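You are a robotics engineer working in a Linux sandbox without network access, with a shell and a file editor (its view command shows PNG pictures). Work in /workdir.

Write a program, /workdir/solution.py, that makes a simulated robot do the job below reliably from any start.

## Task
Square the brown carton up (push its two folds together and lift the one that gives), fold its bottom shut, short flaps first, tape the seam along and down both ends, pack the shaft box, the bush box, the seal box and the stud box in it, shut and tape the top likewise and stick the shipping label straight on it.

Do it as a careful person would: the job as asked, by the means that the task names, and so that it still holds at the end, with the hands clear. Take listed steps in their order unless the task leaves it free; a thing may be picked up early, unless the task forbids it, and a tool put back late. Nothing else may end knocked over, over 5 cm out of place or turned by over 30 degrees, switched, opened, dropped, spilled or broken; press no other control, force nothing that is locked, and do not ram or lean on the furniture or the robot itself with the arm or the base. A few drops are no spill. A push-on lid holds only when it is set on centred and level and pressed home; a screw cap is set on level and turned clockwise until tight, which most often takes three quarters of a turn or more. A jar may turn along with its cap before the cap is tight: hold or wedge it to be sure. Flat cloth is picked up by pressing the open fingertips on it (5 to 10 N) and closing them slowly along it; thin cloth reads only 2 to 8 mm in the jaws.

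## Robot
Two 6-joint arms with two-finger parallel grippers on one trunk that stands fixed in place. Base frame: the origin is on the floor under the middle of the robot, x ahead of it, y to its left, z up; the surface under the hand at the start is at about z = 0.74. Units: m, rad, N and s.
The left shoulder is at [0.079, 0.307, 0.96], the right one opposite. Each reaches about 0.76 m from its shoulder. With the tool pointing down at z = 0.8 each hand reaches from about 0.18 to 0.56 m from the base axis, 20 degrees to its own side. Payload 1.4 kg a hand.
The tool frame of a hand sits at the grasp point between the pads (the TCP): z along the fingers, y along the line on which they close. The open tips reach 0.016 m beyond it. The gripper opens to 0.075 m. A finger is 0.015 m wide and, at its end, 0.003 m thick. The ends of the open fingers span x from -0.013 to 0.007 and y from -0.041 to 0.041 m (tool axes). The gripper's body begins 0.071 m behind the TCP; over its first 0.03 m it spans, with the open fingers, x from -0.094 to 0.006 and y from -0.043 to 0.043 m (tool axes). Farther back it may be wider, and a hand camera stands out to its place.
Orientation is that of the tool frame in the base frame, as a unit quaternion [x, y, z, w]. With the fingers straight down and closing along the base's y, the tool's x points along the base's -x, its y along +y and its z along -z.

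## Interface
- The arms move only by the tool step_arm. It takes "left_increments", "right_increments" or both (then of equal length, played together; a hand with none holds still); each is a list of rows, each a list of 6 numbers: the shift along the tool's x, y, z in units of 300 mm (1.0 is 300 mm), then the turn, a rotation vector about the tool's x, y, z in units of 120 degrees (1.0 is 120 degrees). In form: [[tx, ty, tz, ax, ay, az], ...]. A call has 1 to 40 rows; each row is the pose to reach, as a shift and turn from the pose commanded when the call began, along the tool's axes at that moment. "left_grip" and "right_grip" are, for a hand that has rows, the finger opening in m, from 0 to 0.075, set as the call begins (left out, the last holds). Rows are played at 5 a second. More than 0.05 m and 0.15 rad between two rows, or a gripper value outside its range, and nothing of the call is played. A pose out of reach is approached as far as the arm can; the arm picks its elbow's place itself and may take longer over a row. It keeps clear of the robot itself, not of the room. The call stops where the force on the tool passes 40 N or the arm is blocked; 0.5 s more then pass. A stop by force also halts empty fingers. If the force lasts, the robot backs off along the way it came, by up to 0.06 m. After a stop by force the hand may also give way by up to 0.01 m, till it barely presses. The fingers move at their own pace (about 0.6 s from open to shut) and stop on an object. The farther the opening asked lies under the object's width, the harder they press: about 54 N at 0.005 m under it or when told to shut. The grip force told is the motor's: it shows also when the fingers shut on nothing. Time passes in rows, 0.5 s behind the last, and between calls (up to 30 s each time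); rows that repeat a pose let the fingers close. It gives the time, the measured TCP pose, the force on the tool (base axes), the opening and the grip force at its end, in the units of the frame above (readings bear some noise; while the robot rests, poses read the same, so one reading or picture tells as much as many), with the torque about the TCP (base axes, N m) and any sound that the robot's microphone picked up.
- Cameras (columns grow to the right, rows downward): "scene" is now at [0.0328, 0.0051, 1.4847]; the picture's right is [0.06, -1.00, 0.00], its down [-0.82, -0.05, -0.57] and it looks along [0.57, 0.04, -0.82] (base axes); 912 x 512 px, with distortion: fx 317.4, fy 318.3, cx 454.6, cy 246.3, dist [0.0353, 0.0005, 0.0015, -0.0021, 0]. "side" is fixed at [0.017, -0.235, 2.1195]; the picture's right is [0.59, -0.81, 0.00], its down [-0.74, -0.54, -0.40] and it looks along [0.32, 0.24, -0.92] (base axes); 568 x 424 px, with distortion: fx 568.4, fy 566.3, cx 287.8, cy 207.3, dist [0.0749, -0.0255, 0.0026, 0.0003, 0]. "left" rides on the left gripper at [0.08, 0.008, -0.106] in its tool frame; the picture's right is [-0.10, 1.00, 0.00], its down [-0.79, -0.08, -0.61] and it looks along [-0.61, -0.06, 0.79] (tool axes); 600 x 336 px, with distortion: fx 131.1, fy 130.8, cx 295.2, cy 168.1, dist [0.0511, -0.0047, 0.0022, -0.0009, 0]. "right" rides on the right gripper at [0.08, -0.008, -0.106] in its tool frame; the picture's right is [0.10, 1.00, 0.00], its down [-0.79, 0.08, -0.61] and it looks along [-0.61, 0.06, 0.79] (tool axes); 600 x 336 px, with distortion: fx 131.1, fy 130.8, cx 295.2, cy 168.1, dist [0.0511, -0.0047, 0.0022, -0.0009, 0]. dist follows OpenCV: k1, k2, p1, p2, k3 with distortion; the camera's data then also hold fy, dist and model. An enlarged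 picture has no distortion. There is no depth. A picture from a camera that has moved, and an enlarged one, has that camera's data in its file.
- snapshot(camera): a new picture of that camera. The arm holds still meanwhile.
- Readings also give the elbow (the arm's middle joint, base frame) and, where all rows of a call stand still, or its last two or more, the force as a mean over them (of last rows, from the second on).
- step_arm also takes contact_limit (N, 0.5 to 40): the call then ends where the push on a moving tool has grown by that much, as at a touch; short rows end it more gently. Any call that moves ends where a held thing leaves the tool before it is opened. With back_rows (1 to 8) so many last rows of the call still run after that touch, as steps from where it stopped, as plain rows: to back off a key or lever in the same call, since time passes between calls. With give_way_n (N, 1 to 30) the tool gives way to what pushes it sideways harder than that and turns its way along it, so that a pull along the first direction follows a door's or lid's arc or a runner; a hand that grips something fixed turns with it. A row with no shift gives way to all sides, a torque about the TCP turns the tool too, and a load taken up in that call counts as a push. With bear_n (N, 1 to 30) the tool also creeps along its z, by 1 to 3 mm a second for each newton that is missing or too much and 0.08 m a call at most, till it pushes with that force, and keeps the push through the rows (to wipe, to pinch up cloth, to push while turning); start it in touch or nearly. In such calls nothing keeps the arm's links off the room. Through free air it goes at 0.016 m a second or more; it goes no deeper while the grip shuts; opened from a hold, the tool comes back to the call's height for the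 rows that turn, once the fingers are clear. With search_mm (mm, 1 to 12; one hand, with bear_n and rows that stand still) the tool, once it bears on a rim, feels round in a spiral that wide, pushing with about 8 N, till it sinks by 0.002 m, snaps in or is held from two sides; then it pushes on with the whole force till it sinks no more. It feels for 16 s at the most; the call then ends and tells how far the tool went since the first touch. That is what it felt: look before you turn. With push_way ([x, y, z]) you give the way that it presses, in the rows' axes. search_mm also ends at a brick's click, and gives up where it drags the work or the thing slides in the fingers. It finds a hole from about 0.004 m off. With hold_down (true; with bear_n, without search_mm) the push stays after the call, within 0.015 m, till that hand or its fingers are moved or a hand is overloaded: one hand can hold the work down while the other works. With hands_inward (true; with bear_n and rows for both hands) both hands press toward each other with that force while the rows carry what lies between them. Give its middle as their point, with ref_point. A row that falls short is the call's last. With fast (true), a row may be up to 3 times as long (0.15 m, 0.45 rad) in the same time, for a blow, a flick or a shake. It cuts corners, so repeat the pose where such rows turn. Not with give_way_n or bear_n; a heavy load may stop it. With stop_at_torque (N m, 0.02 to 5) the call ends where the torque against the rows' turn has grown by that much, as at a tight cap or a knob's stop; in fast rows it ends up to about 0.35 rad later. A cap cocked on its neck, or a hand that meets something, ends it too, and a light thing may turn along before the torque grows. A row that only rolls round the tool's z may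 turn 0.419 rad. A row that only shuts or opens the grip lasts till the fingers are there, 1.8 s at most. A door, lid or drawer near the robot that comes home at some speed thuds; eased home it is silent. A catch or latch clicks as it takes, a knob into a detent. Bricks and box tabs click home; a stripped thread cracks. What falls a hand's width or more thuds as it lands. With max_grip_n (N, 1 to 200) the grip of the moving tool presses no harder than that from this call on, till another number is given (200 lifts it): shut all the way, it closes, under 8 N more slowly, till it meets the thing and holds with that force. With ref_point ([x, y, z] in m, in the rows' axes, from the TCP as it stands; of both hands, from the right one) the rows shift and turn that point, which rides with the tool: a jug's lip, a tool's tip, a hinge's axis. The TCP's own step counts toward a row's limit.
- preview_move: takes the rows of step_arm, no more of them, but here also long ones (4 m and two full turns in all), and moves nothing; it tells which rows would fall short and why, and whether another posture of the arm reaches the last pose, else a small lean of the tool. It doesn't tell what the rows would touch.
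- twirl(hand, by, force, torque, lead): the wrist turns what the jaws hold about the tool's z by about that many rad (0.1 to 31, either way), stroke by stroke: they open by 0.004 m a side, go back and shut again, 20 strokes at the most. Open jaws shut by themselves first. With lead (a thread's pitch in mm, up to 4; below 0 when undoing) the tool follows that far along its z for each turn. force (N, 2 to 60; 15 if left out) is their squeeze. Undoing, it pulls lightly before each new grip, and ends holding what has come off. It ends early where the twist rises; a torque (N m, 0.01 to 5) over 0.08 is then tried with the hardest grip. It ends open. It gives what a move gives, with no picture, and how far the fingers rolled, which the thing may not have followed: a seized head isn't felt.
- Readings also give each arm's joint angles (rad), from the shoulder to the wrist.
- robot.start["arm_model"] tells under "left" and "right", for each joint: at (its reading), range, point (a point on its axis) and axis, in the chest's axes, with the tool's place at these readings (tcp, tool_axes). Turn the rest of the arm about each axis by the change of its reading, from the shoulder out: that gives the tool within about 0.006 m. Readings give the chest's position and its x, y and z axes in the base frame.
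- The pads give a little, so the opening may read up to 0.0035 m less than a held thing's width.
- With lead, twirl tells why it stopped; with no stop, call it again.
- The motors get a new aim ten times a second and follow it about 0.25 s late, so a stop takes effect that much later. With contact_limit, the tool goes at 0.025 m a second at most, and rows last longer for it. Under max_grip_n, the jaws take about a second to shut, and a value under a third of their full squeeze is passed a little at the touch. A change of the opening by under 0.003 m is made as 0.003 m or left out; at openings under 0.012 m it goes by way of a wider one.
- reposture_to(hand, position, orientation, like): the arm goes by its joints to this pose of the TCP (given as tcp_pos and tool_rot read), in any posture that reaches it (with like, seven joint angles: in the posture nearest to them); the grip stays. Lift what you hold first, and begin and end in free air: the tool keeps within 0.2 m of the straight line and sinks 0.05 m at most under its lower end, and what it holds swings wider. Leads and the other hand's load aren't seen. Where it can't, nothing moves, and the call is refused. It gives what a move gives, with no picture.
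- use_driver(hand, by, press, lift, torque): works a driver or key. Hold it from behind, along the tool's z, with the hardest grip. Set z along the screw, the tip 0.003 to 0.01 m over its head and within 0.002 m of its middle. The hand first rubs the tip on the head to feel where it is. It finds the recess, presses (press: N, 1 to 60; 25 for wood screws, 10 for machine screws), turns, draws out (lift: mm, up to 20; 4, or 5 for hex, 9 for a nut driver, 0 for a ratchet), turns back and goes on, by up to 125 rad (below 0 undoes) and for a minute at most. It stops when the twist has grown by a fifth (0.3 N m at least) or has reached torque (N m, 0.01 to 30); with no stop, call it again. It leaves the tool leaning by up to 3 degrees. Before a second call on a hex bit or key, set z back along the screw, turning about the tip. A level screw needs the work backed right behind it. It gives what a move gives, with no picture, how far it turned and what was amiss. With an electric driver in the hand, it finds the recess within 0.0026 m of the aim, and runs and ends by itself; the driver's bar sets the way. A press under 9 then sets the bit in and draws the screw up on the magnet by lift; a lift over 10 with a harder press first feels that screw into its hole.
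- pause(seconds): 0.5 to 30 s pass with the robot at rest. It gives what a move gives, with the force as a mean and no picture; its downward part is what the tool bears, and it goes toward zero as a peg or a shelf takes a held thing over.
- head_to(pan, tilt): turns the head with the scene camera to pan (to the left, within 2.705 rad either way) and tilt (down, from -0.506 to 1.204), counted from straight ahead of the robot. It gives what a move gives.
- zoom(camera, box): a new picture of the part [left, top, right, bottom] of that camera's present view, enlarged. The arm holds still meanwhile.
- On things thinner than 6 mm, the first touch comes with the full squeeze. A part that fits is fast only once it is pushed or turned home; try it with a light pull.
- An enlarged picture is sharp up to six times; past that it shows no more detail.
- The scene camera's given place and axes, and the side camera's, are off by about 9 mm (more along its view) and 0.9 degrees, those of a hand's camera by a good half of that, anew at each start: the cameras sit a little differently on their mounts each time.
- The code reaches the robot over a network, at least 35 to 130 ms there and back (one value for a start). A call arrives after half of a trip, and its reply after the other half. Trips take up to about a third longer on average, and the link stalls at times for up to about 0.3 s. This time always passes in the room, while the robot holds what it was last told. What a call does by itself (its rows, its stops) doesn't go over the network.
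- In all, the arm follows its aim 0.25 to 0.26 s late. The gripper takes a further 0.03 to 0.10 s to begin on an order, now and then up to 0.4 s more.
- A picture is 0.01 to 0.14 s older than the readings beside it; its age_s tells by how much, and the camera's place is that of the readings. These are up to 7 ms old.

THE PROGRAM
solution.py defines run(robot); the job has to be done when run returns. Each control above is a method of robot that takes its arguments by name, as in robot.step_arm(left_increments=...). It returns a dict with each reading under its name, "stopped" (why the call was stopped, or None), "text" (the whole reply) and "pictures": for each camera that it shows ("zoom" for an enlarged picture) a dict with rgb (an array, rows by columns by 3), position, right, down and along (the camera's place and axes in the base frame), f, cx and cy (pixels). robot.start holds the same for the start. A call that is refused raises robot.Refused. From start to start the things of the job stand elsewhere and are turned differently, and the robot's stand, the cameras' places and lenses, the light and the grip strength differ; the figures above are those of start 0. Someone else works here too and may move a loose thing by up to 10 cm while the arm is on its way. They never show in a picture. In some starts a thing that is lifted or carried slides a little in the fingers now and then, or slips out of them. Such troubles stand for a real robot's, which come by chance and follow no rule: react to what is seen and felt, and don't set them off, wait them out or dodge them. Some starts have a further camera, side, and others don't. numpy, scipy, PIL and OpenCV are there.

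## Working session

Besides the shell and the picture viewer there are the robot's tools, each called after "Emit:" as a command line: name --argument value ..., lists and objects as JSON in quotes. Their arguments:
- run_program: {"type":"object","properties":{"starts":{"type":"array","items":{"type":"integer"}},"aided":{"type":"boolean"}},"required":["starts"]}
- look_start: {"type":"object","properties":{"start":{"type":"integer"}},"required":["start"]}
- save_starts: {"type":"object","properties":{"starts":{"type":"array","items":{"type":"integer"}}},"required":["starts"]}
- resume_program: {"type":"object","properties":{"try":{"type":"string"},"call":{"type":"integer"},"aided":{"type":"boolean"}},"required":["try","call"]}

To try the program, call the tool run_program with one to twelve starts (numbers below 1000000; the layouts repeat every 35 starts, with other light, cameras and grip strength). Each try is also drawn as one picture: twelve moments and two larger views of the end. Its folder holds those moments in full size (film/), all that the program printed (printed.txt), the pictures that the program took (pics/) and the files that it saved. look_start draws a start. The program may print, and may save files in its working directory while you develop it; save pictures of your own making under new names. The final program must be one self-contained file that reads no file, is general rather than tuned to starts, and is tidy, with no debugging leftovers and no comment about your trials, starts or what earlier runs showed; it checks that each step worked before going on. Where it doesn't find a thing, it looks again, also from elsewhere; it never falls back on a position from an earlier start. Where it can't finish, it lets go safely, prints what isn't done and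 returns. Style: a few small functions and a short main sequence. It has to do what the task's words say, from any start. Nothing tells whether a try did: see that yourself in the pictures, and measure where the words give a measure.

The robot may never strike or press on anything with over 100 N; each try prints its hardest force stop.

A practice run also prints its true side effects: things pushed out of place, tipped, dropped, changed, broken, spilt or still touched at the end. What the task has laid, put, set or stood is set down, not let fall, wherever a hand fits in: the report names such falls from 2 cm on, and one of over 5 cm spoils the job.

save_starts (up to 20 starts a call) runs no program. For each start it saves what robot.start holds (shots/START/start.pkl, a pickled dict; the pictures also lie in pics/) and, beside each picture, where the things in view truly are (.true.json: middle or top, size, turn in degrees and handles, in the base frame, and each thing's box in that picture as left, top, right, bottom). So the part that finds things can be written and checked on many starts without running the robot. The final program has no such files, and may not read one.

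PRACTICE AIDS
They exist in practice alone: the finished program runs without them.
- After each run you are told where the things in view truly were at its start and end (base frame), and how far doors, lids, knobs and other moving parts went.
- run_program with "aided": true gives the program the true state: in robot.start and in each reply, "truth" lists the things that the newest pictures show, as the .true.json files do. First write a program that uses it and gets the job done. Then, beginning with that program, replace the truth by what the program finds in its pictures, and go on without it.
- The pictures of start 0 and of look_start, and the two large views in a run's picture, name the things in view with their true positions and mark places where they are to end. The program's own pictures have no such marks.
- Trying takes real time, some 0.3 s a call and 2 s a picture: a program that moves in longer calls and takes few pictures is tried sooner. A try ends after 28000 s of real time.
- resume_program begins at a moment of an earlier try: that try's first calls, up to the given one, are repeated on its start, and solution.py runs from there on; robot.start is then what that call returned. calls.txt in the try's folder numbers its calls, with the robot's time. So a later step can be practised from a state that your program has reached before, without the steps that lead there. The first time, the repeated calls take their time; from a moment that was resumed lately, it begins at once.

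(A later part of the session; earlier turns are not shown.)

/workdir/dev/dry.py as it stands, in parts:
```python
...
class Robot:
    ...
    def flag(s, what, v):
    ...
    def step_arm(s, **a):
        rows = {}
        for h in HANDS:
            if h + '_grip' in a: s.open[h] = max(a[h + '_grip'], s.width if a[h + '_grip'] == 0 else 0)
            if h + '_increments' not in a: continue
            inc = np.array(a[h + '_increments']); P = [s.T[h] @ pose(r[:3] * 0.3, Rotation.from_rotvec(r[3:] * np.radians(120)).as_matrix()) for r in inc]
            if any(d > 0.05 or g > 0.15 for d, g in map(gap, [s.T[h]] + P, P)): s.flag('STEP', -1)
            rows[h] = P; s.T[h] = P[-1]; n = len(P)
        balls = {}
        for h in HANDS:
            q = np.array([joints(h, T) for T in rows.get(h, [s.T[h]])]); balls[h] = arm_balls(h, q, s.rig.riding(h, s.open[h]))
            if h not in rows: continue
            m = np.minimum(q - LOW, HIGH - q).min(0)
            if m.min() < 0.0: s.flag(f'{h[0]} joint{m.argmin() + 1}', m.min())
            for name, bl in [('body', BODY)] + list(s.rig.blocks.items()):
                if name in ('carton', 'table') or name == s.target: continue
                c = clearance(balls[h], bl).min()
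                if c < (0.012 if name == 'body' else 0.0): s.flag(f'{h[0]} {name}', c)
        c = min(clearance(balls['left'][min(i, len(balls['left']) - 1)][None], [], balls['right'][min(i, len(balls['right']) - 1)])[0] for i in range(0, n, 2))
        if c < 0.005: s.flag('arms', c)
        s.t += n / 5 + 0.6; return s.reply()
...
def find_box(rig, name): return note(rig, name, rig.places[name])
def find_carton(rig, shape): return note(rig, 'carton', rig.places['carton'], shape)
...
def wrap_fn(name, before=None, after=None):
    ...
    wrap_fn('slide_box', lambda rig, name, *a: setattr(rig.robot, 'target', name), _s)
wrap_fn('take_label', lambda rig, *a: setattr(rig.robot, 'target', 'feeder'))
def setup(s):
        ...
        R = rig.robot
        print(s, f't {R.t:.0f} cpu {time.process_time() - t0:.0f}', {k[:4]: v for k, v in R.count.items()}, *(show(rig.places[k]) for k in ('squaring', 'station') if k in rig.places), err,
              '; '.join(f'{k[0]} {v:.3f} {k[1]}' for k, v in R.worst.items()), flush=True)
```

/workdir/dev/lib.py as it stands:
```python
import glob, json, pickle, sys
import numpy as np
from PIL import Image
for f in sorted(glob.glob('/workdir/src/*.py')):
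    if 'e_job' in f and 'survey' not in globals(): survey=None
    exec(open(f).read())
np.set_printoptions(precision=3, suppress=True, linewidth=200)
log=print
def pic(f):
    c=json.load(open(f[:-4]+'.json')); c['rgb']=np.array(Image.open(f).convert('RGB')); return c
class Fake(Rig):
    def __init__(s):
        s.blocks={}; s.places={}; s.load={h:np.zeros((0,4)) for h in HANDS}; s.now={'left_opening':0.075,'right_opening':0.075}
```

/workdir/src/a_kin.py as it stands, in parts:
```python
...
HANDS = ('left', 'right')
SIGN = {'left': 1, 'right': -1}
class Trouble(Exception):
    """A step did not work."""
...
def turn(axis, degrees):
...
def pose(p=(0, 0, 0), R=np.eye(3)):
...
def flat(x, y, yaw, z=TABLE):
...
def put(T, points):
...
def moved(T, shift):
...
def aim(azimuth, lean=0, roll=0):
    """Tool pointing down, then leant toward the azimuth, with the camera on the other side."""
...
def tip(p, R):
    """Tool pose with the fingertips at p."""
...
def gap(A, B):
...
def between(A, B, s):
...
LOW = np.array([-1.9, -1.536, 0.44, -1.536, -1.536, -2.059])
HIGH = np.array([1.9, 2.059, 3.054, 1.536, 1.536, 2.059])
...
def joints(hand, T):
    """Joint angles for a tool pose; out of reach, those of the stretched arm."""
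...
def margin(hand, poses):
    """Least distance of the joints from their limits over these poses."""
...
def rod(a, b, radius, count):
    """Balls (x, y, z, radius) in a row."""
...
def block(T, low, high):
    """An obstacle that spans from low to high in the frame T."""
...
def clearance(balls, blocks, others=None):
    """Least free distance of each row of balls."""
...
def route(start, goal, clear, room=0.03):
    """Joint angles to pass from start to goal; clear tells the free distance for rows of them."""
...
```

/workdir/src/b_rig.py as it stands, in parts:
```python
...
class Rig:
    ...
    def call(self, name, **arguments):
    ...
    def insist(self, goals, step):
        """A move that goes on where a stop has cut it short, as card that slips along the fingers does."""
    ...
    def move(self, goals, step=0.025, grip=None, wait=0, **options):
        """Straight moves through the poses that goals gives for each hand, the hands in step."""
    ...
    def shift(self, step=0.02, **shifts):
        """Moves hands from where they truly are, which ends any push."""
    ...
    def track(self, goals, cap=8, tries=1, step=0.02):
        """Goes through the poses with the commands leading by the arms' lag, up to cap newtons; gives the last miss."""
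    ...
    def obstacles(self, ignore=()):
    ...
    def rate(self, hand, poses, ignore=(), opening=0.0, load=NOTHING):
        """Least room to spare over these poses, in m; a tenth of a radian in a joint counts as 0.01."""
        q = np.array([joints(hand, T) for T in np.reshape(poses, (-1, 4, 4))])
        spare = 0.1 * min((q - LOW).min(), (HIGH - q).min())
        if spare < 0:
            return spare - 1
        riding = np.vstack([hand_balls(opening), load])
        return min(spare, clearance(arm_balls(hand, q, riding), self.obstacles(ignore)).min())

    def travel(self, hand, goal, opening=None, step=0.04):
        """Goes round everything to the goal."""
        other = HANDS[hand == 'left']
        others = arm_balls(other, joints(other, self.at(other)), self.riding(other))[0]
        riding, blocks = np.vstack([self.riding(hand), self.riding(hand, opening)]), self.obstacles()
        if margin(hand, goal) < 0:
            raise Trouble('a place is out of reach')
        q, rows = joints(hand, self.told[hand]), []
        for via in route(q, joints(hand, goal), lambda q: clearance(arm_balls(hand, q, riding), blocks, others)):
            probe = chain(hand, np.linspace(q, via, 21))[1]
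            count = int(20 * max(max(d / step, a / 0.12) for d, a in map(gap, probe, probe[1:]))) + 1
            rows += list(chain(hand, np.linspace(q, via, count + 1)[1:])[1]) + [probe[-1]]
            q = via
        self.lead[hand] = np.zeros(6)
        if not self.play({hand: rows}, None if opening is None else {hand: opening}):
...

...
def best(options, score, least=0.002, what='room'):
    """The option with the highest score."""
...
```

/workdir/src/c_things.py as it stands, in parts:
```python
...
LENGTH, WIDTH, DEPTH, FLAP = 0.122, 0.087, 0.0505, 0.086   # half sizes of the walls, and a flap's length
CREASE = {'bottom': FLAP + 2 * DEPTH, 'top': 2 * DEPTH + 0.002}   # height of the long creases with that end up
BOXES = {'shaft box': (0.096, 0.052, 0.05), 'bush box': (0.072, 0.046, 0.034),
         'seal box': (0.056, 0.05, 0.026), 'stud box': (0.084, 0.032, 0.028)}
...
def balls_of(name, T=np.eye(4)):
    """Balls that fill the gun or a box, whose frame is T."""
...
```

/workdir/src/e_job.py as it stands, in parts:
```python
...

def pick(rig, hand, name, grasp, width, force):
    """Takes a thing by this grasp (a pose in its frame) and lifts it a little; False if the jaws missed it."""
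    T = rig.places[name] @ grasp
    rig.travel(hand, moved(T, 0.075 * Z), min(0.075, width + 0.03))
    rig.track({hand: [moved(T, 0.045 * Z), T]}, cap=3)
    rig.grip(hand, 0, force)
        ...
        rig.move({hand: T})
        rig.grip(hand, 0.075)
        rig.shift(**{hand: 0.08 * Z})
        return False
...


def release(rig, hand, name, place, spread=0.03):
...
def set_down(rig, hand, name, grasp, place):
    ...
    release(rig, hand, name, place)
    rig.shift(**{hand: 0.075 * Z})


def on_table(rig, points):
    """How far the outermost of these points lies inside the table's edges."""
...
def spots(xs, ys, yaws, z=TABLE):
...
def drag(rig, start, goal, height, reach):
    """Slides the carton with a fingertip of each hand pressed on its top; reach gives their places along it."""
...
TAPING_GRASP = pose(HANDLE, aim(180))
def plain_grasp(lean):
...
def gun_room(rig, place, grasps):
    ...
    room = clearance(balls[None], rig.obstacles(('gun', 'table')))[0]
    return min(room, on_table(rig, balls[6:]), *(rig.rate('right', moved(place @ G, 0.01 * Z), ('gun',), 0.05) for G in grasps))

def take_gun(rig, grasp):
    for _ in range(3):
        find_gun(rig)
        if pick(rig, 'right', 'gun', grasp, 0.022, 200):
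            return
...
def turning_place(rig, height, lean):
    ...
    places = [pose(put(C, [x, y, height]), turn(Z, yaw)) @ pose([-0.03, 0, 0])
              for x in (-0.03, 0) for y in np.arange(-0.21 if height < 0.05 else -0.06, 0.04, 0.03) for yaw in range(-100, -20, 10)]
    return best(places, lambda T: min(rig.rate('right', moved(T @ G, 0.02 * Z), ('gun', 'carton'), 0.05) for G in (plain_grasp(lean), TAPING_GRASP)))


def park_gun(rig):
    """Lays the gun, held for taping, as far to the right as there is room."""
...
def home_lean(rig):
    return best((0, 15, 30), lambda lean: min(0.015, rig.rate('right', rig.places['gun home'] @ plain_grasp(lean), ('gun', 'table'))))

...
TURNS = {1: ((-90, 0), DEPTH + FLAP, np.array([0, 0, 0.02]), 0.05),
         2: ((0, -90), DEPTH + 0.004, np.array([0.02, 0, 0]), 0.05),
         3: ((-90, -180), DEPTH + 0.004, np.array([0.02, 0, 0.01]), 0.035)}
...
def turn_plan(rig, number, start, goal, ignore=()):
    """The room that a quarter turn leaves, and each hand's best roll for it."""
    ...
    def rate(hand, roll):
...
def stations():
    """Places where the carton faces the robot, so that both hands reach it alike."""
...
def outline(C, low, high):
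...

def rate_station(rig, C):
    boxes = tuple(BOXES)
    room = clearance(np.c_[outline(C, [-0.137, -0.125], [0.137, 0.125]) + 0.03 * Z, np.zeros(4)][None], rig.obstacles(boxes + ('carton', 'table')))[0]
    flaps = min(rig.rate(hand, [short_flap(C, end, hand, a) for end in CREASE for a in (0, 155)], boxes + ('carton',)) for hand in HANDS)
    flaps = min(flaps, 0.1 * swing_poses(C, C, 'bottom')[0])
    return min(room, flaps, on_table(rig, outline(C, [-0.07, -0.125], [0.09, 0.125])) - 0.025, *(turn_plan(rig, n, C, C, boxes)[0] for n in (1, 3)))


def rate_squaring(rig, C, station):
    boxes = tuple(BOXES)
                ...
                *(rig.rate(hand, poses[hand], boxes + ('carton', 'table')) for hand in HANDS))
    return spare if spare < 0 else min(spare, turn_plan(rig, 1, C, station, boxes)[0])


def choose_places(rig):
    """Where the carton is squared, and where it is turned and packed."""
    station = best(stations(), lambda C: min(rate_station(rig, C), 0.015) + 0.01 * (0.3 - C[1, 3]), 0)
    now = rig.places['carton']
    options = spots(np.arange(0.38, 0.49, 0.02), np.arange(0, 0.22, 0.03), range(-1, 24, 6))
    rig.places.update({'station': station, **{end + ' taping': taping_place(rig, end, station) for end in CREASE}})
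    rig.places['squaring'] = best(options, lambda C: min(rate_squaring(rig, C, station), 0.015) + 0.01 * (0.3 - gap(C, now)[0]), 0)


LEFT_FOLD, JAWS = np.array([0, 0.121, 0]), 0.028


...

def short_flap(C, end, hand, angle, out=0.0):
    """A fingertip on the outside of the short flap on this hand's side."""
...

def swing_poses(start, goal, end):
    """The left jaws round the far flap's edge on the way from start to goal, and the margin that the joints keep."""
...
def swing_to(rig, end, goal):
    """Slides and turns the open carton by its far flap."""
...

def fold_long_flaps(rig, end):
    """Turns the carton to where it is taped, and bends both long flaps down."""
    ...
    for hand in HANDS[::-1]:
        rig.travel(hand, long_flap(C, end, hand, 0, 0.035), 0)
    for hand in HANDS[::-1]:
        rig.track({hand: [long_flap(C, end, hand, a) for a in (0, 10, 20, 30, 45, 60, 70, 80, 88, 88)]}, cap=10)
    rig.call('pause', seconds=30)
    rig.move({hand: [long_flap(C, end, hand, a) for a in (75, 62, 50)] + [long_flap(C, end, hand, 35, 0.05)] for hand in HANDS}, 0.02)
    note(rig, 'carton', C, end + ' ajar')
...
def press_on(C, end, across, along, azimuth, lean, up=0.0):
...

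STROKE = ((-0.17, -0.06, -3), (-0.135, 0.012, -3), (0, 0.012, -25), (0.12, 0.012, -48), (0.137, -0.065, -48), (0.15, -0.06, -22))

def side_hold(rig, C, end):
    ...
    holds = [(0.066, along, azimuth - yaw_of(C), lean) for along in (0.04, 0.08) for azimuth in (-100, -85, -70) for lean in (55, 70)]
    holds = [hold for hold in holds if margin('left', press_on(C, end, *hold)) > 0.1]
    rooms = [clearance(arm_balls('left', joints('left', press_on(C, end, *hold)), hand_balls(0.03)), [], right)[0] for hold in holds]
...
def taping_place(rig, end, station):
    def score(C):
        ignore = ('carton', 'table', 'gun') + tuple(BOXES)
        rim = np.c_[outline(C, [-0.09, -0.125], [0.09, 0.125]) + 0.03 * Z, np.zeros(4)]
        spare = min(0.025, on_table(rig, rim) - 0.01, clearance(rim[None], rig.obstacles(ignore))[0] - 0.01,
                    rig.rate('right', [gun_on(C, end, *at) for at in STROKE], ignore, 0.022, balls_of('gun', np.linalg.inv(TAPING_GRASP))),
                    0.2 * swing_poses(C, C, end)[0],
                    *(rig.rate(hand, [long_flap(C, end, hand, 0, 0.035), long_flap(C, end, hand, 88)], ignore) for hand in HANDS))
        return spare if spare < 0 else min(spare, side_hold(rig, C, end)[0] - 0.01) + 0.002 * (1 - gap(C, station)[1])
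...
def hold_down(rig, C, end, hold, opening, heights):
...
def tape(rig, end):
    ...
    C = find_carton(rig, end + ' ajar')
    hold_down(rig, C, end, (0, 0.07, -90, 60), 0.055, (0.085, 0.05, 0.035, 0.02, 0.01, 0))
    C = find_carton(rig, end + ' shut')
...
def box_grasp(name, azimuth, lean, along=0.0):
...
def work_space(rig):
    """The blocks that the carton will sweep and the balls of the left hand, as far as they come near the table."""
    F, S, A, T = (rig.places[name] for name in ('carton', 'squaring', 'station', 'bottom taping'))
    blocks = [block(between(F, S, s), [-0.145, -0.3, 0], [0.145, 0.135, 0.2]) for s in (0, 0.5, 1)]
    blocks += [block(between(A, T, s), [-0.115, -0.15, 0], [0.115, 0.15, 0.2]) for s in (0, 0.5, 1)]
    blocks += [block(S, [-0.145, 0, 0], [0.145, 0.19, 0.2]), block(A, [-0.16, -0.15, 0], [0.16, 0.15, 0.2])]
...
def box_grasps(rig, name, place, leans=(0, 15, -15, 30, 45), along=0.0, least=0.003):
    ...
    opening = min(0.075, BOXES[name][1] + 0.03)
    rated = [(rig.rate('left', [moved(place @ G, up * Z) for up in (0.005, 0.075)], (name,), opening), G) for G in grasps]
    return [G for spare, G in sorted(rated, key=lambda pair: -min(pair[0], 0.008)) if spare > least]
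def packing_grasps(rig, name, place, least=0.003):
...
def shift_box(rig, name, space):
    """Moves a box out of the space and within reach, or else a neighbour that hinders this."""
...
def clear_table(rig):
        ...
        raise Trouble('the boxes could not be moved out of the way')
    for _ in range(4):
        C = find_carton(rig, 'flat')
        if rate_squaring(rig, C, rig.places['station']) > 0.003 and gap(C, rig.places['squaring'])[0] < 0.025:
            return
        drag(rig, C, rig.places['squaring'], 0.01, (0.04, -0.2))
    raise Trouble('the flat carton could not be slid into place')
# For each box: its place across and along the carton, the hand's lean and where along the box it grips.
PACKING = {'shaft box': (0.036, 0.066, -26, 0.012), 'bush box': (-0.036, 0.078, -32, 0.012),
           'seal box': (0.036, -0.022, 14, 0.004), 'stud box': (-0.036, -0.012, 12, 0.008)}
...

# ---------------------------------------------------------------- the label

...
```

```bash
cd /workdir && python3 - <<'EOF'
s=open('src/e_job.py').read()
# gun
s=s.replace("""*(rig.rate('right', moved(place @ G, 0.01 * Z), ('gun',), 0.05) for G in grasps))""","""*(rig.rate('right', [moved(place @ G, up * Z) for up in (0.01, 0.08)], ('gun',), 0.05) for G in grasps))""")
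a=s.index("    return best(places, lambda T: min(rig.rate('right', moved(T @ G, 0.02"); b=s.index("def park_gun")
s=s[:a]+'''    return best(places, lambda T: min(clearance(balls_of('gun', T)[None], rig.obstacles(('gun', 'carton', 'table')))[0], *(
        rig.rate('right', [moved(T @ G, up * Z) for up in (0.02, 0.08)], ('gun', 'carton'), 0.05) for G in (plain_grasp(lean), TAPING_GRASP))))


'''+s[b:]
s=s.replace("rig.rate('right', rig.places['gun home'] @ plain_grasp(lean), ('gun', 'table'))","rig.rate('right', [moved(rig.places['gun home'] @ plain_grasp(lean), up * Z) for up in (0, 0.08)], ('gun', 'table'))")
# flaps
a=s.index('def short_flap('); b=s.index('def swing_poses(')
s=s[:a]+'''def short_flap(C, end, hand, skew, angle, out=0.0):
    """A fingertip on the outside of the short flap on this hand's side."""
    side = SIGN[hand]
    point = [0.025 * (end == 'top' and hand == 'right'), side * (LENGTH + out), CREASE[end] - 0.0035] + 0.066 * turn(X, side * angle) @ Z
    return C @ tip(point, aim(-90 * side + skew, np.interp(angle, [70, 130], [45, 15])))


def short_flap_skew(rig, C, end, hand):
    """The room that a hand has at its short flap, and how far it is best turned for it."""
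    return max((min(0.012, rig.rate(hand, [short_flap(C, end, hand, skew, *at) for at in ((0, 0.04), (30, 0.06), (70,), (155,))], ('carton', *BOXES)))
                - 1e-5 * abs(skew), skew) for skew in (0, -12, 12, -24, 24))


def long_flap(C, end, hand, side, angle, out=0.003):
    """A fingertip on the outside of the far (side 1) or near (side -1) long flap."""
    point = [side * WIDTH, SIGN[hand] * 0.035, CREASE[end]] + turn(Y, -side * angle) @ [side * out, 0, 0.072]
    azimuth, leans = (-125, [50, 35]) if side > 0 else (-15 * SIGN[hand], [65, 40])
    return C @ tip(point, aim(azimuth, np.interp(angle, [0, 90], leans)))


def fold_short_flaps(rig, end):
    """Bends both flaps far in and holds them, since card springs back; over the boxes a long flap traps the right one."""
    C = find_carton(rig, end + ' open')
    deepest = {'left': 155, 'right': 155 if end == 'bottom' else 97}
    skews = {hand: short_flap_skew(rig, C, end, hand)[1] for hand in HANDS}

    def on(hand, *at):
        return short_flap(C, end, hand, skews[hand], *at)

    def let_go(*hands):
        rig.insist({hand: [on(hand, a) for a in np.linspace(deepest[hand], 45, 8)] + [on(hand, 30, 0.06)] for hand in hands}, 0.025)

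    for hand in HANDS:
        rig.travel(hand, on(hand, 0, 0.04), 0)
    rig.insist({hand: [on(hand, min(a, deepest[hand])) for a in range(0, 156, 5)] for hand in HANDS}, 0.02)
    rig.call('pause', seconds=30)
    if end == 'bottom':
        return let_go(*HANDS)
    let_go('left')
    rig.travel('left', long_flap(C, end, 'left', -1, 0, 0.025))
    rig.track({'left': [long_flap(C, end, 'left', -1, a) for a in range(0, 71, 10)]}, cap=6)
    let_go('right')
    rig.move({'left': [long_flap(C, end, 'left', -1, 45), long_flap(C, end, 'left', -1, 25, 0.04)]})


'''+s[b:]
s=s.replace("""    flaps = min(rig.rate(hand, [short_flap(C, end, hand, a) for end in CREASE for a in (0, 155)], boxes + ('carton',)) for hand in HANDS)
    flaps = min(flaps, 0.1 * swing_poses(C, C, 'bottom')[0])
    return min(room, flaps, on_table(rig, outline(C, [-0.07, -0.125], [0.09, 0.125])) - 0.025, *(turn_plan(rig, n, C, C, boxes)[0] for n in (1, 3)))
""","""    room = min(room, on_table(rig, outline(C, [-0.07, -0.125], [0.09, 0.125])) - 0.025, 0.1 * swing_poses(C, C, 'bottom')[0],
               rig.rate('left', long_flap(C, 'top', 'left', -1, 0, 0.025), boxes + ('carton',)))
    if room < 0:
        return room
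    return min(room, *(short_flap_skew(rig, C, 'bottom', hand)[0] for hand in HANDS), *(turn_plan(rig, n, C, C, boxes)[0] for n in (1, 3)))
""")
s=s.replace("long_flap(C, end, hand, 0, 0.035)","long_flap(C, end, hand, SIGN[hand], 0, 0.035)").replace("long_flap(C, end, hand, a)","long_flap(C, end, hand, SIGN[hand], a)").replace("long_flap(C, end, hand, 35, 0.05)","long_flap(C, end, hand, SIGN[hand], 35, 0.05)").replace("long_flap(C, end, hand, 88)","long_flap(C, end, hand, SIGN[hand], 88)")
s=s.replace("if margin('left', press_on(C, end, *hold)) > 0.1]","if rig.rate('left', [press_on(C, end, *hold, up) for up in (0, 0.05)], ('carton', *BOXES)) > 0.01]")
s=s.replace("""                    0.2 * swing_poses(C, C, end)[0],
""","""                    0.2 * swing_poses(C, C, end)[0], rig.rate('left', [press_on(C, end, *FIRST_HOLD, up) for up in (0, 0.085)], ignore, 0.055),
""")
s=s.replace("hold_down(rig, C, end, (0, 0.07, -90, 60), 0.055","hold_down(rig, C, end, FIRST_HOLD, 0.055").replace("STROKE = (","FIRST_HOLD = (0, 0.07, -90, 60)\nSTROKE = (")
# packing
a=s.index('PACKING = {'); b=s.index('# ---------------------------------------------------------------- the label')
s=s[:a]+'''PACKING = {'shaft box': (0.035, -0.062, 32, -0.004), 'bush box': (-0.036, -0.074, 32, -0.012),
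           'seal box': (0.035, 0.022, -8, 0.006), 'stud box': (-0.036, 0.012, -5, 0.014)}


def take_box(rig, name):
    for _ in range(6):
        grasps = packing_grasps(rig, name, find_box(rig, name))
        if not grasps:
            shift_box(rig, name, ([block(rig.places['carton'], [-0.11, -0.3, 0], [0.11, 0.16, 0.2])], None))
        elif pick(rig, 'left', name, grasps[0], BOXES[name][1], 15):
            return
    raise Trouble(f'the {name} could not be taken')


def pack(rig, name):
    """Lowers the box into the carton, tilted as far as the arm's reach asks for."""
    across, along, lean, offset = PACKING[name]
    C = find_carton(rig, 'top open')
    take_box(rig, name)

    def inside(x, y, z, side, pitch=0):
        return C @ pose([x, y, z], turn(Y, -side) @ turn(X, -pitch * (lean < 0)) @ turn(Z, -90)) @ box_grasp(name, 0, lean, offset)

    above = along + 0.01 * np.sign(lean)
    high = best((0, 8, 15, 22), lambda side: min(0.15, margin('left', inside(0, above, 0.1, side))), 0)
    low = best((0, 8, 15, 22), lambda side: min(0.15, margin('left', inside(across, along, 0.02, side))), 0)
    way = [inside(0, above, 0.215, high, 20), inside(0, above, 0.14, high, 10), inside(across / 3, above, 0.075, high),
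           inside(across, above, 0.045, (high + low) / 2)]
    rig.travel('left', way[0], step=0.03)
    rig.track({'left': way + [inside(across, along, 0.018, low)]}, cap=6)
    rig.move({'left': moved(rig.told['left'], -0.013 * Z)}, 0.006)
    release(rig, 'left', name, C @ flat(across, along, -90, 0.007), 0.012)
    del rig.blocks[name]
    rig.insist({'left': [inside(across, along, 0.05, low)] + way[2::-1]}, 0.025)


'''+s[b:]
open('src/e_job.py','w').write(s)
EOF
cat > dev/all.sh <<'EOF'
#!/bin/bash
# all.sh noise last
cd /workdir; export OMP_NUM_THREADS=1 OPENBLAS_NUM_THREADS=1
python3 dev/dry.py $1 $2 $(seq 0 2 34) > /tmp/d1.txt 2>&1 &
python3 dev/dry.py $1 $2 $(seq 1 2 33) > /tmp/d2.txt 2>&1; wait; cat /tmp/d1.txt /tmp/d2.txt | sort -n | sed "s/[{}']//g; s/<<lambda>//g; s/<<module>//g" | cut -c1-260
EOF
chmod +x dev/all.sh; dev/all.sh 0 16
```

```text
0 t 480 cpu 14 gun: 3, stud: 1, seal: 1, drag: 4 (0.38,0.15,17) (0.45,0.03,1) FAIL 8 the carton stands where it cannot be turned @turn_over<upend r feeder -0.006 turn_over<upend
1 t 490 cpu 16 gun: 3, stud: 1, drag: 2, shaf: 1 (0.46,0.03,5) (0.48,0.00,0) FAIL 9 a place is out of reach @travel<pack 
2 t 498 cpu 14 gun: 3, bush: 1, seal: 1, drag: 2, shaf: 2 (0.42,0.03,5) (0.48,0.00,0) FAIL 9 a place is out of reach @travel<pack 
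3 t 496 cpu 15 gun: 3, stud: 1, drag: 2, slid: 1, shaf: 1 (0.42,0.06,11) (0.48,0.00,0) FAIL 9 a place is out of reach @travel<pack 
4 t 515 cpu 14 gun: 3, seal: 1, bush: 1, shaf: 2, drag: 2 (0.40,0.03,5) (0.48,0.00,0) FAIL 9 a place is out of reach @travel<pack l body -0.003 hold_down<tape; l body -0.003 tape
5 t 857 cpu 18 gun: 4, stud: 2, bush: 2, slid: 1, shaf: 2, drag: 2, seal: 2 (0.42,0.15,11) (0.48,0.06,8) FAIL 16 there is no room @best<turning_place<return_gun r joint3 -0.200 insist<fold_short_flaps; l joint3 -0.113 pack; r body -0.002 roll<tape
6 t 7 cpu 0  FAIL 1 there is no room @best<turning_place<ready_gun 
7 t 516 cpu 15 gun: 3, bush: 1, slid: 2, stud: 1, drag: 2, shaf: 1 (0.42,0.03,5) (0.48,0.00,0) FAIL 9 a place is out of reach @travel<pack l body 0.002 travel<slide_box; l body -0.006 slide_box<pull_box
8 t 458 cpu 13 gun: 3, seal: 1, drag: 4 (0.48,0.06,5) (0.45,0.03,1) FAIL 8 the carton stands where it cannot be turned @turn_over<upend r feeder -0.001 crack_open<square_up; l body -0.003 hold_down<tape; l body -0.003 tape; r feeder -0.006 turn_over<upend
9 t 498 cpu 16 gun: 3, slid: 2, bush: 1, drag: 2, shaf: 1 (0.44,0.03,5) (0.48,0.00,0) FAIL 9 a place is out of reach @travel<pack l body -0.006 slide_box<pull_box; l body -0.003 hold_down<tape; l body -0.003 tape
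10 t 100 cpu 8 gun: 2, stud: 1, drag: 4 (0.38,0.21,5) (0.45,0.03,1) FAIL 2 the flat carton could not be slid into place @clear_table 
11 t 475 cpu 12 gun: 3, shaf: 2, drag: 2 (0.44,0.03,5) (0.48,0.00,0) FAIL 9 a place is out of reach @travel<pack l body -0.003 hold_down<tape; l body -0.003 tape
12 t 46 cpu 2 gun: 2 FAIL 2 there is no room @best<choose_places<clear_table 
13 t 106 cpu 8 gun: 2, seal: 1, drag: 4 (0.42,0.12,11) (0.48,0.06,5) FAIL 2 the flat carton could not be slid into place @clear_table 
14 t 473 cpu 13 gun: 3, stud: 1, drag: 2, shaf: 1 (0.44,0.03,5) (0.48,0.03,4) FAIL 9 a place is out of reach @travel<pack l body -0.003 hold_down<tape; l body -0.003 tape
15 t 446 cpu 12 gun: 3, drag: 4 (0.48,0.06,5) (0.45,0.03,1) FAIL 8 the carton stands where it cannot be turned @turn_over<upend l body -0.003 hold_down<tape; l body -0.003 tape; r feeder -0.005 turn_over<upend
16 t 506 cpu 15 gun: 3, bush: 1, shaf: 2, drag: 2 (0.44,0.03,5) (0.48,0.00,0) FAIL 9 a place is out of reach @travel<pack l body -0.003 hold_down<tape; l body -0.003 tape
17 t 488 cpu 13 gun: 3, stud: 1, drag: 2, slid: 1, shaf: 1 (0.42,0.06,11) (0.48,0.00,0) FAIL 9 a place is out of reach @travel<pack 
18 t 474 cpu 12 gun: 3, shaf: 2, drag: 2 (0.44,0.03,5) (0.48,0.03,4) FAIL 9 a place is out of reach @travel<pack l body -0.003 hold_down<tape; l body -0.003 tape
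19 t 477 cpu 13 gun: 3, seal: 1, drag: 2, shaf: 1 (0.42,0.06,11) (0.48,0.00,0) FAIL 9 a place is out of reach @travel<pack l body -0.003 hold_down<tape; l body -0.003 tape
20 t 486 cpu 13 gun: 3, bush: 1, drag: 2, slid: 1, shaf: 1 (0.46,0.12,5) (0.48,0.03,4) FAIL 9 a place is out of reach @travel<pack 
21 t 508 cpu 11 gun: 3, stud: 1, seal: 1, drag: 2, slid: 1, shaf: 1 (0.46,0.12,5) (0.48,0.03,4) FAIL 9 a place is out of reach @travel<pack l joint3 -0.181 fold_long_flaps
22 t 475 cpu 13 gun: 3, shaf: 2, drag: 2 (0.44,0.03,5) (0.48,0.00,0) FAIL 9 a place is out of reach @travel<pack l body -0.003 hold_down<tape; l body -0.003 tape
23 t 445 cpu 11 gun: 3, drag: 4 (0.38,0.15,17) (0.45,0.03,1) FAIL 8 the carton stands where it cannot be turned @turn_over<upend r feeder -0.001 crack_open<square_up; r feeder -0.006 turn_over<upend
24 t 477 cpu 13 gun: 3, shaf: 2, drag: 2 (0.44,0.03,5) (0.48,0.03,4) FAIL 9 a place is out of reach @travel<pack l body -0.003 hold_down<tape; l body -0.003 tape
25 t 496 cpu 12 gun: 3, bush: 1, shaf: 2, drag: 2 (0.44,0.03,5) (0.48,0.00,0) FAIL 9 a place is out of reach @travel<pack l body -0.003 hold_down<tape; l body -0.003 tape
26 t 866 cpu 17 gun: 5, stud: 2, bush: 2, drag: 2, slid: 2, shaf: 1, seal: 1 (0.42,0.15,11) (0.48,0.06,8)  r joint3 -0.200 insist<fold_short_flaps; l bush box -0.004 slide_box<pull_box; l joint3 -0.113 pack; r body -0.002 roll<tape
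27 t 807 cpu 17 gun: 4, drag: 2, shaf: 1, bush: 1, slid: 1, seal: 1, stud: 1 (0.44,0.09,11) (0.48,0.06,5) FAIL 16 there is no room @best<turning_place<return_gun r body -0.002 roll<tape
28 t 815 cpu 17 gun: 5, drag: 2, shaf: 1, bush: 1, seal: 1, stud: 1 (0.46,0.03,5) (0.48,0.06,5)  l body -0.003 hold_down<tape; l body -0.003 tape; r feeder -0.001 turn_over<upend; r body -0.002 roll<tape
29 t 464 cpu 15 gun: 3, drag: 2, slid: 1, shaf: 1 (0.42,0.03,5) (0.48,0.00,0) FAIL 9 a place is out of reach @travel<pack 
30 t 847 cpu 17 gun: 4, stud: 2, bush: 2, drag: 2, shaf: 2, slid: 1, seal: 1 (0.42,0.15,11) (0.48,0.06,8) FAIL 16 there is no room @best<turning_place<return_gun r joint3 -0.200 insist<fold_short_flaps; l joint3 -0.113 pack; r body -0.003 roll<tape
31 t 478 cpu 13 gun: 3, seal: 1, drag: 2, shaf: 1 (0.44,0.03,5) (0.48,0.00,0) FAIL 9 a place is out of reach @travel<pack 
32 t 846 cpu 16 gun: 5, seal: 2, shaf: 2, drag: 2, bush: 1, stud: 1 (0.38,0.18,17) (0.48,0.06,8)  r joint3 -0.200 insist<fold_short_flaps; l body -0.003 hold_down<tape; l body -0.003 tape; l joint3 -0.113 pack; r body -0.002 roll<tape
33 t 490 cpu 13 gun: 3, shaf: 2, drag: 2 (0.46,0.03,5) (0.48,0.00,0) FAIL 9 a place is out of reach @travel<pack l body -0.003 hold_down<tape; l body -0.003 tape
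34 t 7 cpu 0  FAIL 1 there is no room @best<turning_place<ready_gun 
```

```bash
cd /workdir && python3 - <<'EOF'
s=open('src/b_rig.py').read()
s=s.replace('''        if spare < 0:
            return spare - 1
''','''        if spare < -0.012:
            return spare
''')
s=s.replace('''        if margin(hand, goal) < 0:
            raise Trouble('a place is out of reach')
''','''        if margin(hand, goal) < -0.21:
            raise Trouble('a place is out of reach')
''')
s=s.replace("route(q, joints(hand, goal), lambda q","route(q, np.clip(joints(hand, goal), LOW + 0.02, HIGH - 0.02), lambda q")
open('src/b_rig.py','w').write(s)
s=open('src/e_job.py').read()
s=s.replace('''def pick(rig''','''ABOVE = 0.055 * Z


def pick(rig''')
s=s.replace("rig.travel(hand, moved(T, 0.075 * Z), min(0.075, width + 0.03))\n    rig.track({hand: [moved(T, 0.045 * Z), T]}, cap=3)","rig.travel(hand, moved(T, ABOVE), min(0.075, width + 0.03))\n    rig.track({hand: [moved(T, 0.04 * Z), T]}, cap=3)")
s=s.replace("rig.shift(**{hand: 0.08 * Z})","rig.shift(**{hand: ABOVE})").replace("rig.shift(**{hand: 0.075 * Z})","rig.shift(**{hand: ABOVE + 0.01 * Z})")
s=s.replace("for up in (0.01, 0.08)]","for up in (0.01, 0.065)]").replace("for up in (0.02, 0.08)]","for up in (0.02, 0.06)]").replace("for up in (0, 0.08)]","for up in (0, 0.065)]").replace("for up in (0.005, 0.075)]","for up in (0.005, 0.065)]")
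s=s.replace("for x in (-0.03, 0) for y in np.arange(-0.21 if","for x in (-0.06 * (height < 0.05), -0.03, 0) for y in np.arange(-0.24 if")
a=s.index('def rate_station('); b=s.index('def rate_squaring(')
s=s[:a]+'''def standing_room(rig, C, half):
    """Room round the carton that reaches so far across, and how safely it stands on the table."""
    rim = np.vstack([rod([x, -0.125, 0.03], [x, 0.125, 0.03], 0, 4) for x in (-half, half)])
    return min(clearance(np.c_[put(C, rim[:, :3]), rim[:, 3]][None], rig.obstacles(('carton', 'table', *BOXES)))[0],
               on_table(rig, outline(C, [-0.07, -0.125], [0.07, 0.125])) - 0.02)


def rate_station(rig, C):
    room = min(standing_room(rig, C, 0.137), 0.01 + 0.1 * swing_poses(C, C, 'bottom')[0])
    return room if room < 0 else min(room, *(turn_plan(rig, n, C, C, tuple(BOXES))[0] for n in TURNS))


def rate_bench(rig, C):
    """How well the open carton stands for folding its short flaps and for packing."""
    return min(standing_room(rig, C, 0.1), 0.1 * swing_poses(C, C, 'bottom')[0], 0.1 * margin('left', inside(C, 'stud box', -0.036, 0.012, 0.02, 0)),
               rig.rate('left', long_flap(C, 'top', 'left', -1, 0, 0.025), ('carton', *BOXES)),
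               *(short_flap_skew(rig, C, end, hand)[0] for hand in HANDS for end in CREASE))


'''+s[b:]
a=s.index('def choose_places('); b=s.index('LEFT_FOLD, JAWS')
s=s[:a]+'''def choose_places(rig):
    """Where the carton is turned, where its flaps are folded, where it is taped and where it is squared."""
    now = rig.places['carton']
    station = best(stations(), lambda C: min(rate_station(rig, C), 0.01) - 0.02 * gap(C, flat(0.44, 0, 0))[0], -0.005)
    bench = best([station] + spots((0.39, 0.42, 0.45), (0, 0.04, 0.08), (0, 8)), lambda C: min(rate_bench(rig, C), 0.01) - 0.01 * gap(C, station)[0], 0)
    options = spots(np.arange(0.38, 0.49, 0.02), np.arange(0, 0.22, 0.03), range(-1, 24, 6))
    squaring = best(options, lambda C: min(rate_squaring(rig, C, station), 0.01) - 0.01 * gap(C, now)[0], -0.003)
    rig.places.update(station=station, bench=bench, squaring=squaring, **{end + ' taping': taping_place(rig, end, bench) for end in CREASE})


'''+s[b:]
s=s.replace("return spare if spare < 0 else min(spare, turn_plan(rig, 1, C, station, boxes)[0])","return spare if spare < -0.003 else min(spare, turn_plan(rig, 1, C, station, boxes)[0])")
s=s.replace("""    C = find_carton(rig, end + ' open')
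    deepest =""","""    C = on_bench(rig, end)
    deepest =""")
s=s.replace('''def fold_long_flaps(rig, end):''','''def on_bench(rig, end):
    C = find_carton(rig, end + ' open')
    return C if rate_bench(rig, C) > 0.003 else swing_to(rig, end, rig.places['bench'])


def fold_long_flaps(rig, end):''')
s=s.replace("""        rim = np.c_[outline(C, [-0.09, -0.125], [0.09, 0.125]) + 0.03 * Z, np.zeros(4)]
        spare = min(0.025, on_table(rig, rim) - 0.01, clearance(rim[None], rig.obstacles(ignore))[0] - 0.01,
""","""        spare = min(0.025, standing_room(rig, C, 0.1),
""")
s=s.replace("[long_flap(C, end, hand, SIGN[hand], 0, 0.035), long_flap(C, end, hand, SIGN[hand], 88)]","[long_flap(C, end, hand, SIGN[hand], *at) for at in ((0, 0.035), (35, 0.05), (88,))]")
s=s.replace("        if rate_squaring(rig, C, rig.places['station']) > 0.003 and gap(C, rig.places['squaring'])[0] < 0.025:","        if gap(C, goal)[0] < 0.025 and rate_squaring(rig, C, rig.places['station']) > least - 0.003 * tries:")
s=s.replace("""    for _ in range(4):
        C = find_carton(rig, 'flat')
""","""    goal = rig.places['squaring']
    least = min(0.004, rate_squaring(rig, goal, rig.places['station']) - 0.001)
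    for tries in range(4):
        C = find_carton(rig, 'flat')
""").replace("drag(rig, C, rig.places['squaring'], 0.01","drag(rig, C, goal, 0.01")
s=s.replace("""    for _ in range(3):
        C, goal = find_carton(rig, 'bottom shut'), rig.places['station']
        if turn_plan(rig, 2, C, goal)[0] > 0.004:""","""    for tries in range(3):
        C, goal = find_carton(rig, 'bottom shut'), rig.places['station']
        if turn_plan(rig, 2, C, goal)[0] > 0.002 - 0.002 * tries:""")
s=s.replace("    F, S, A, T = (rig.places[name] for name in ('carton', 'squaring', 'station', 'bottom taping'))","    F, S, A, B, T = (rig.places[name] for name in ('carton', 'squaring', 'station', 'bench', 'bottom taping'))")
s=s.replace("block(between(A, T, s), [-0.115, -0.15, 0], [0.115, 0.15, 0.2]) for s in (0, 0.5, 1)]","block(between(C, T, s), [-0.115, -0.15, 0], [0.115, 0.15, 0.2]) for s in (0, 0.5, 1) for C in (A, B)]")
a=s.index('def pack(rig'); b=s.index('    rig.travel(\'left\', way[0]')
s=s[:a]+'''def inside(C, name, x, y, z, side, pitch=0):
    """The left hand that holds a box at this place in the carton, tilted across and along it."""
    return C @ pose([x, y, z], turn(Y, -side) @ turn(X, -pitch) @ turn(Z, -90)) @ box_grasp(name, 0, *PACKING[name][2:])


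def pack(rig, name):
    """Lowers the box into the carton, tilted as far as the arm's reach asks for."""
    across, along, lean, _ = PACKING[name]
    C = on_bench(rig, 'top')
    take_box(rig, name)
    above, pitch = (along + 0.01, 0) if lean > 0 else (along - 0.01, 20)

    def tilted(x, y, z, pitch=0):
        return best([inside(C, name, x, y, z, side, pitch) for side in (0, 8, 15, 22)], lambda T: min(0.2, margin('left', T)), -0.1)

    way = [tilted(0, above, 0.215, pitch), tilted(0, above, 0.14, pitch / 2), tilted(across / 3, above, 0.075), tilted(across, above, 0.045)]
'''+s[b:]
s=s.replace("way + [inside(across, along, 0.018, low)]","way + [tilted(across, along, 0.018)]").replace("[inside(across, along, 0.05, low)]","[tilted(across, along, 0.05)]")
open('src/e_job.py','w').write(s)
s=open('dev/dry.py').read()
s=s.replace("for k in ('squaring', 'station') if","for k in ('squaring', 'station', 'bench', 'bottom taping') if")
s=s.replace("            if m.min() < 0.0: s.flag(","            if m.min() < -0.03: s.flag(")
s=s.replace("if c < (0.012 if name == 'body' else 0.0)","if c < (-0.006 if name == 'body' else -0.002)")
s=s.replace("wrap_fn('take_label'","wrap_fn('swing_poses_', None) if 0 else 0\nwrap_fn('swing_to', lambda rig, *a: rig.robot.count.update(swing=rig.robot.count.get('swing', 0) + 1))\nwrap_fn('take_label'")
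open('dev/dry.py','w').write(s)
EOF
dev/all.sh 0 16 | sed 's/gun: [0-9], //; s/: /:/g'
```

```text
0 t 898 cpu 21 stud:2, seal:2, drag:2, swin:8, slid:1, shaf:1, bush:1 (0.38,0.18,17) (0.45,0.12,14) (0.45,0.08,0) (0.45,-0.03,55)  l bush box -0.007 slide_box<pull_box; arms -0.004 pack; arms 0.000 release<pack
1 t 835 cpu 17 stud:2, seal:2, swin:8, drag:1, shaf:1, slid:1, bush:1 (0.46,0.03,5) (0.45,0.00,0) (0.45,0.00,0) (0.51,-0.03,55) FAIL 16 there is no room @best<turning_place<return_gun 
2 t 865 cpu 19 bush:2, seal:2, stud:2, drag:2, swin:8, shaf:2 (0.42,0.15,11) (0.45,0.00,0) (0.45,0.00,0) (0.48,-0.03,55)  
3 t 861 cpu 21 stud:2, swin:8, drag:1, slid:2, shaf:1, bush:1, seal:1 (0.42,0.15,11) (0.45,0.00,0) (0.45,0.00,0) (0.48,-0.03,55)  
4 t 889 cpu 20 stud:2, seal:2, bush:2, shaf:2, drag:2, swin:8 (0.38,0.15,11) (0.45,0.00,0) (0.45,0.00,0) (0.42,-0.03,55)  
5 t 888 cpu 19 stud:2, bush:2, slid:1, shaf:2, drag:2, swin:2, seal:2 (0.42,0.15,11) (0.48,0.06,8) (0.48,0.06,8) (0.48,-0.03,55)  r joint3 -0.200 insist<fold_short_flaps
6 t 582 cpu 16 shaf:2, seal:2, drag:2, swin:1, bush:2 (0.44,0.03,5) (0.48,0.03,4) (0.48,0.03,4) (0.42,-0.03,55) FAIL 12 there is no room @best<pull_box<shift_box<take_box 
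7 t 894 cpu 20 bush:2, slid:2, stud:2, drag:2, swin:8, shaf:1, seal:2 (0.42,0.03,5) (0.45,0.00,0) (0.45,0.00,0) (0.48,-0.03,55)  
8 t 557 cpu 16 stud:1, drag:2, swin:5, slid:1, shaf:1, bush:1 (0.42,0.15,11) (0.45,0.09,13) (0.45,0.08,0) (0.42,-0.03,55) FAIL 11 there is no room @best<pull_box<shift_box<take_box 
9 t 865 cpu 21 slid:2, stud:2, bush:2, drag:2, swin:8, shaf:1, seal:1 (0.40,0.06,11) (0.45,0.00,0) (0.45,0.00,0) (0.42,-0.03,55)  
10 t 45 cpu 5 gun:2 FAIL 2 there is no room @best<choose_places<clear_table 
11 t 853 cpu 22 stud:2, shaf:2, drag:2, swin:8, slid:1, bush:1, seal:1 (0.38,0.15,11) (0.45,0.00,0) (0.45,0.00,0) (0.42,-0.03,55)  
12 t 846 cpu 17 bush:2, seal:2, drag:2, swin:8, shaf:1, stud:1 (0.38,0.15,11) (0.42,0.03,5) (0.45,0.04,0) (0.42,-0.03,45) FAIL 16 there is no room @best<home_lean<return_gun 
13 t 892 cpu 19 seal:2, drag:2, swin:8, slid:1, shaf:1, bush:1, stud:1 (0.42,0.15,11) (0.45,0.06,9) (0.45,0.08,0) (0.51,-0.03,55)  
14 t 829 cpu 18 stud:2, drag:2, swin:2, shaf:1, bush:1, seal:1 (0.44,0.03,5) (0.48,0.03,4) (0.48,0.03,4) (0.42,-0.03,55)  
15 t 878 cpu 20 seal:2, drag:2, swin:8, shaf:1, bush:1, stud:1 (0.38,0.18,17) (0.39,0.12,17) (0.45,0.08,0) (0.42,-0.03,55)  arms -0.003 pack; arms -0.001 release<pack
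16 t 878 cpu 20 seal:2, bush:2, shaf:2, drag:2, swin:8, stud:1 (0.40,0.03,5) (0.45,0.00,0) (0.45,0.00,0) (0.42,-0.03,55)  
17 t 851 cpu 19 stud:2, drag:2, swin:8, slid:1, shaf:1, bush:1, seal:1 (0.42,0.15,11) (0.45,0.00,0) (0.45,0.00,0) (0.48,-0.03,55)  
18 t 855 cpu 18 stud:2, seal:2, shaf:2, drag:2, swin:8, bush:1 (0.38,0.15,11) (0.45,0.03,4) (0.45,0.04,0) (0.42,-0.03,55)  
19 t 834 cpu 20 seal:2, drag:2, swin:8, shaf:1, bush:1, stud:1 (0.40,0.06,11) (0.45,0.00,0) (0.45,0.00,0) (0.42,-0.03,55)  
20 t 862 cpu 20 stud:2, bush:2, drag:2, swin:8, slid:1, shaf:1, seal:1 (0.42,0.15,11) (0.45,0.03,4) (0.45,0.04,0) (0.45,-0.03,55)  
21 t 423 cpu 12 stud:1, seal:1, drag:1, swin:1 (0.46,0.12,5) (0.48,0.03,4) (0.48,0.03,4) (0.54,0.03,55) FAIL 8 there is no room @best<drag<upend 
22 t 840 cpu 19 shaf:2, drag:2, swin:8, bush:1, seal:1, stud:1 (0.40,0.06,11) (0.45,0.00,0) (0.45,0.00,0) (0.42,-0.03,55)  
23 t 869 cpu 24 drag:2, swin:8, slid:1, shaf:1, bush:1, seal:1, stud:1 (0.40,0.15,17) (0.39,0.03,-1) (0.45,0.04,0) (0.48,-0.03,55)  
24 t 77 cpu 10 bush:1, seal:1 (0.38,0.15,11) (0.45,0.03,4) (0.45,0.04,0) (0.42,-0.03,55) FAIL 2 there is no room @best<pull_box<shift_box<clear_table 
25 t 881 cpu 20 stud:2, bush:2, drag:2, swin:8, shaf:1, seal:2 (0.40,0.15,11) (0.45,0.00,0) (0.45,0.00,0) (0.42,-0.03,55)  
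26 t 863 cpu 21 stud:2, bush:2, drag:2, swin:8, slid:2, shaf:1, seal:1 (0.42,0.15,11) (0.45,0.00,0) (0.45,0.00,0) (0.42,-0.03,55)  l bush box -0.004 slide_box<pull_box
27 t 902 cpu 22 stud:2, shaf:2, drag:2, swin:8, bush:1, slid:1, seal:1 (0.42,0.15,11) (0.45,0.09,13) (0.45,0.08,0) (0.45,-0.03,55)  
28 t 861 cpu 20 seal:2, drag:2, swin:8, shaf:1, bush:1, stud:1 (0.38,0.18,17) (0.45,0.09,13) (0.45,0.08,0) (0.42,-0.03,55)  
29 t 874 cpu 19 stud:2, seal:2, bush:2, drag:2, swin:8, slid:1, shaf:1 (0.42,0.15,11) (0.45,0.00,0) (0.45,0.00,0) (0.48,-0.03,55)  
30 t 848 cpu 18 stud:2, bush:2, drag:2, swin:2, shaf:2, slid:1, seal:1 (0.42,0.15,11) (0.48,0.06,8) (0.48,0.06,8) (0.51,-0.03,55) FAIL 16 there is no room @best<turning_place<return_gun r joint3 -0.200 insist<fold_short_flaps
31 t 829 cpu 20 stud:2, drag:2, swin:8, shaf:1, bush:1, slid:1, seal:1 (0.38,0.18,17) (0.45,0.00,0) (0.45,0.00,0) (0.42,-0.03,55)  
32 t 846 cpu 20 seal:2, shaf:2, drag:2, swin:2, bush:1, stud:1 (0.38,0.18,17) (0.48,0.06,8) (0.48,0.06,8) (0.42,-0.03,55)  r joint3 -0.200 insist<fold_short_flaps
33 t 899 cpu 20 bush:2, stud:2, seal:2, shaf:2, drag:2, swin:8 (0.42,0.15,11) (0.45,0.00,0) (0.45,0.00,0) (0.42,-0.03,55)  
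34 t 899 cpu 23 seal:2, bush:2, drag:2, swin:8, slid:1, shaf:1, stud:1 (0.38,0.18,17) (0.42,0.12,12) (0.45,0.08,0) (0.42,-0.03,55)  arms 0.003 pack; arms 0.003 release<pack; r feeder -0.004 travel<fold_short_flaps
```

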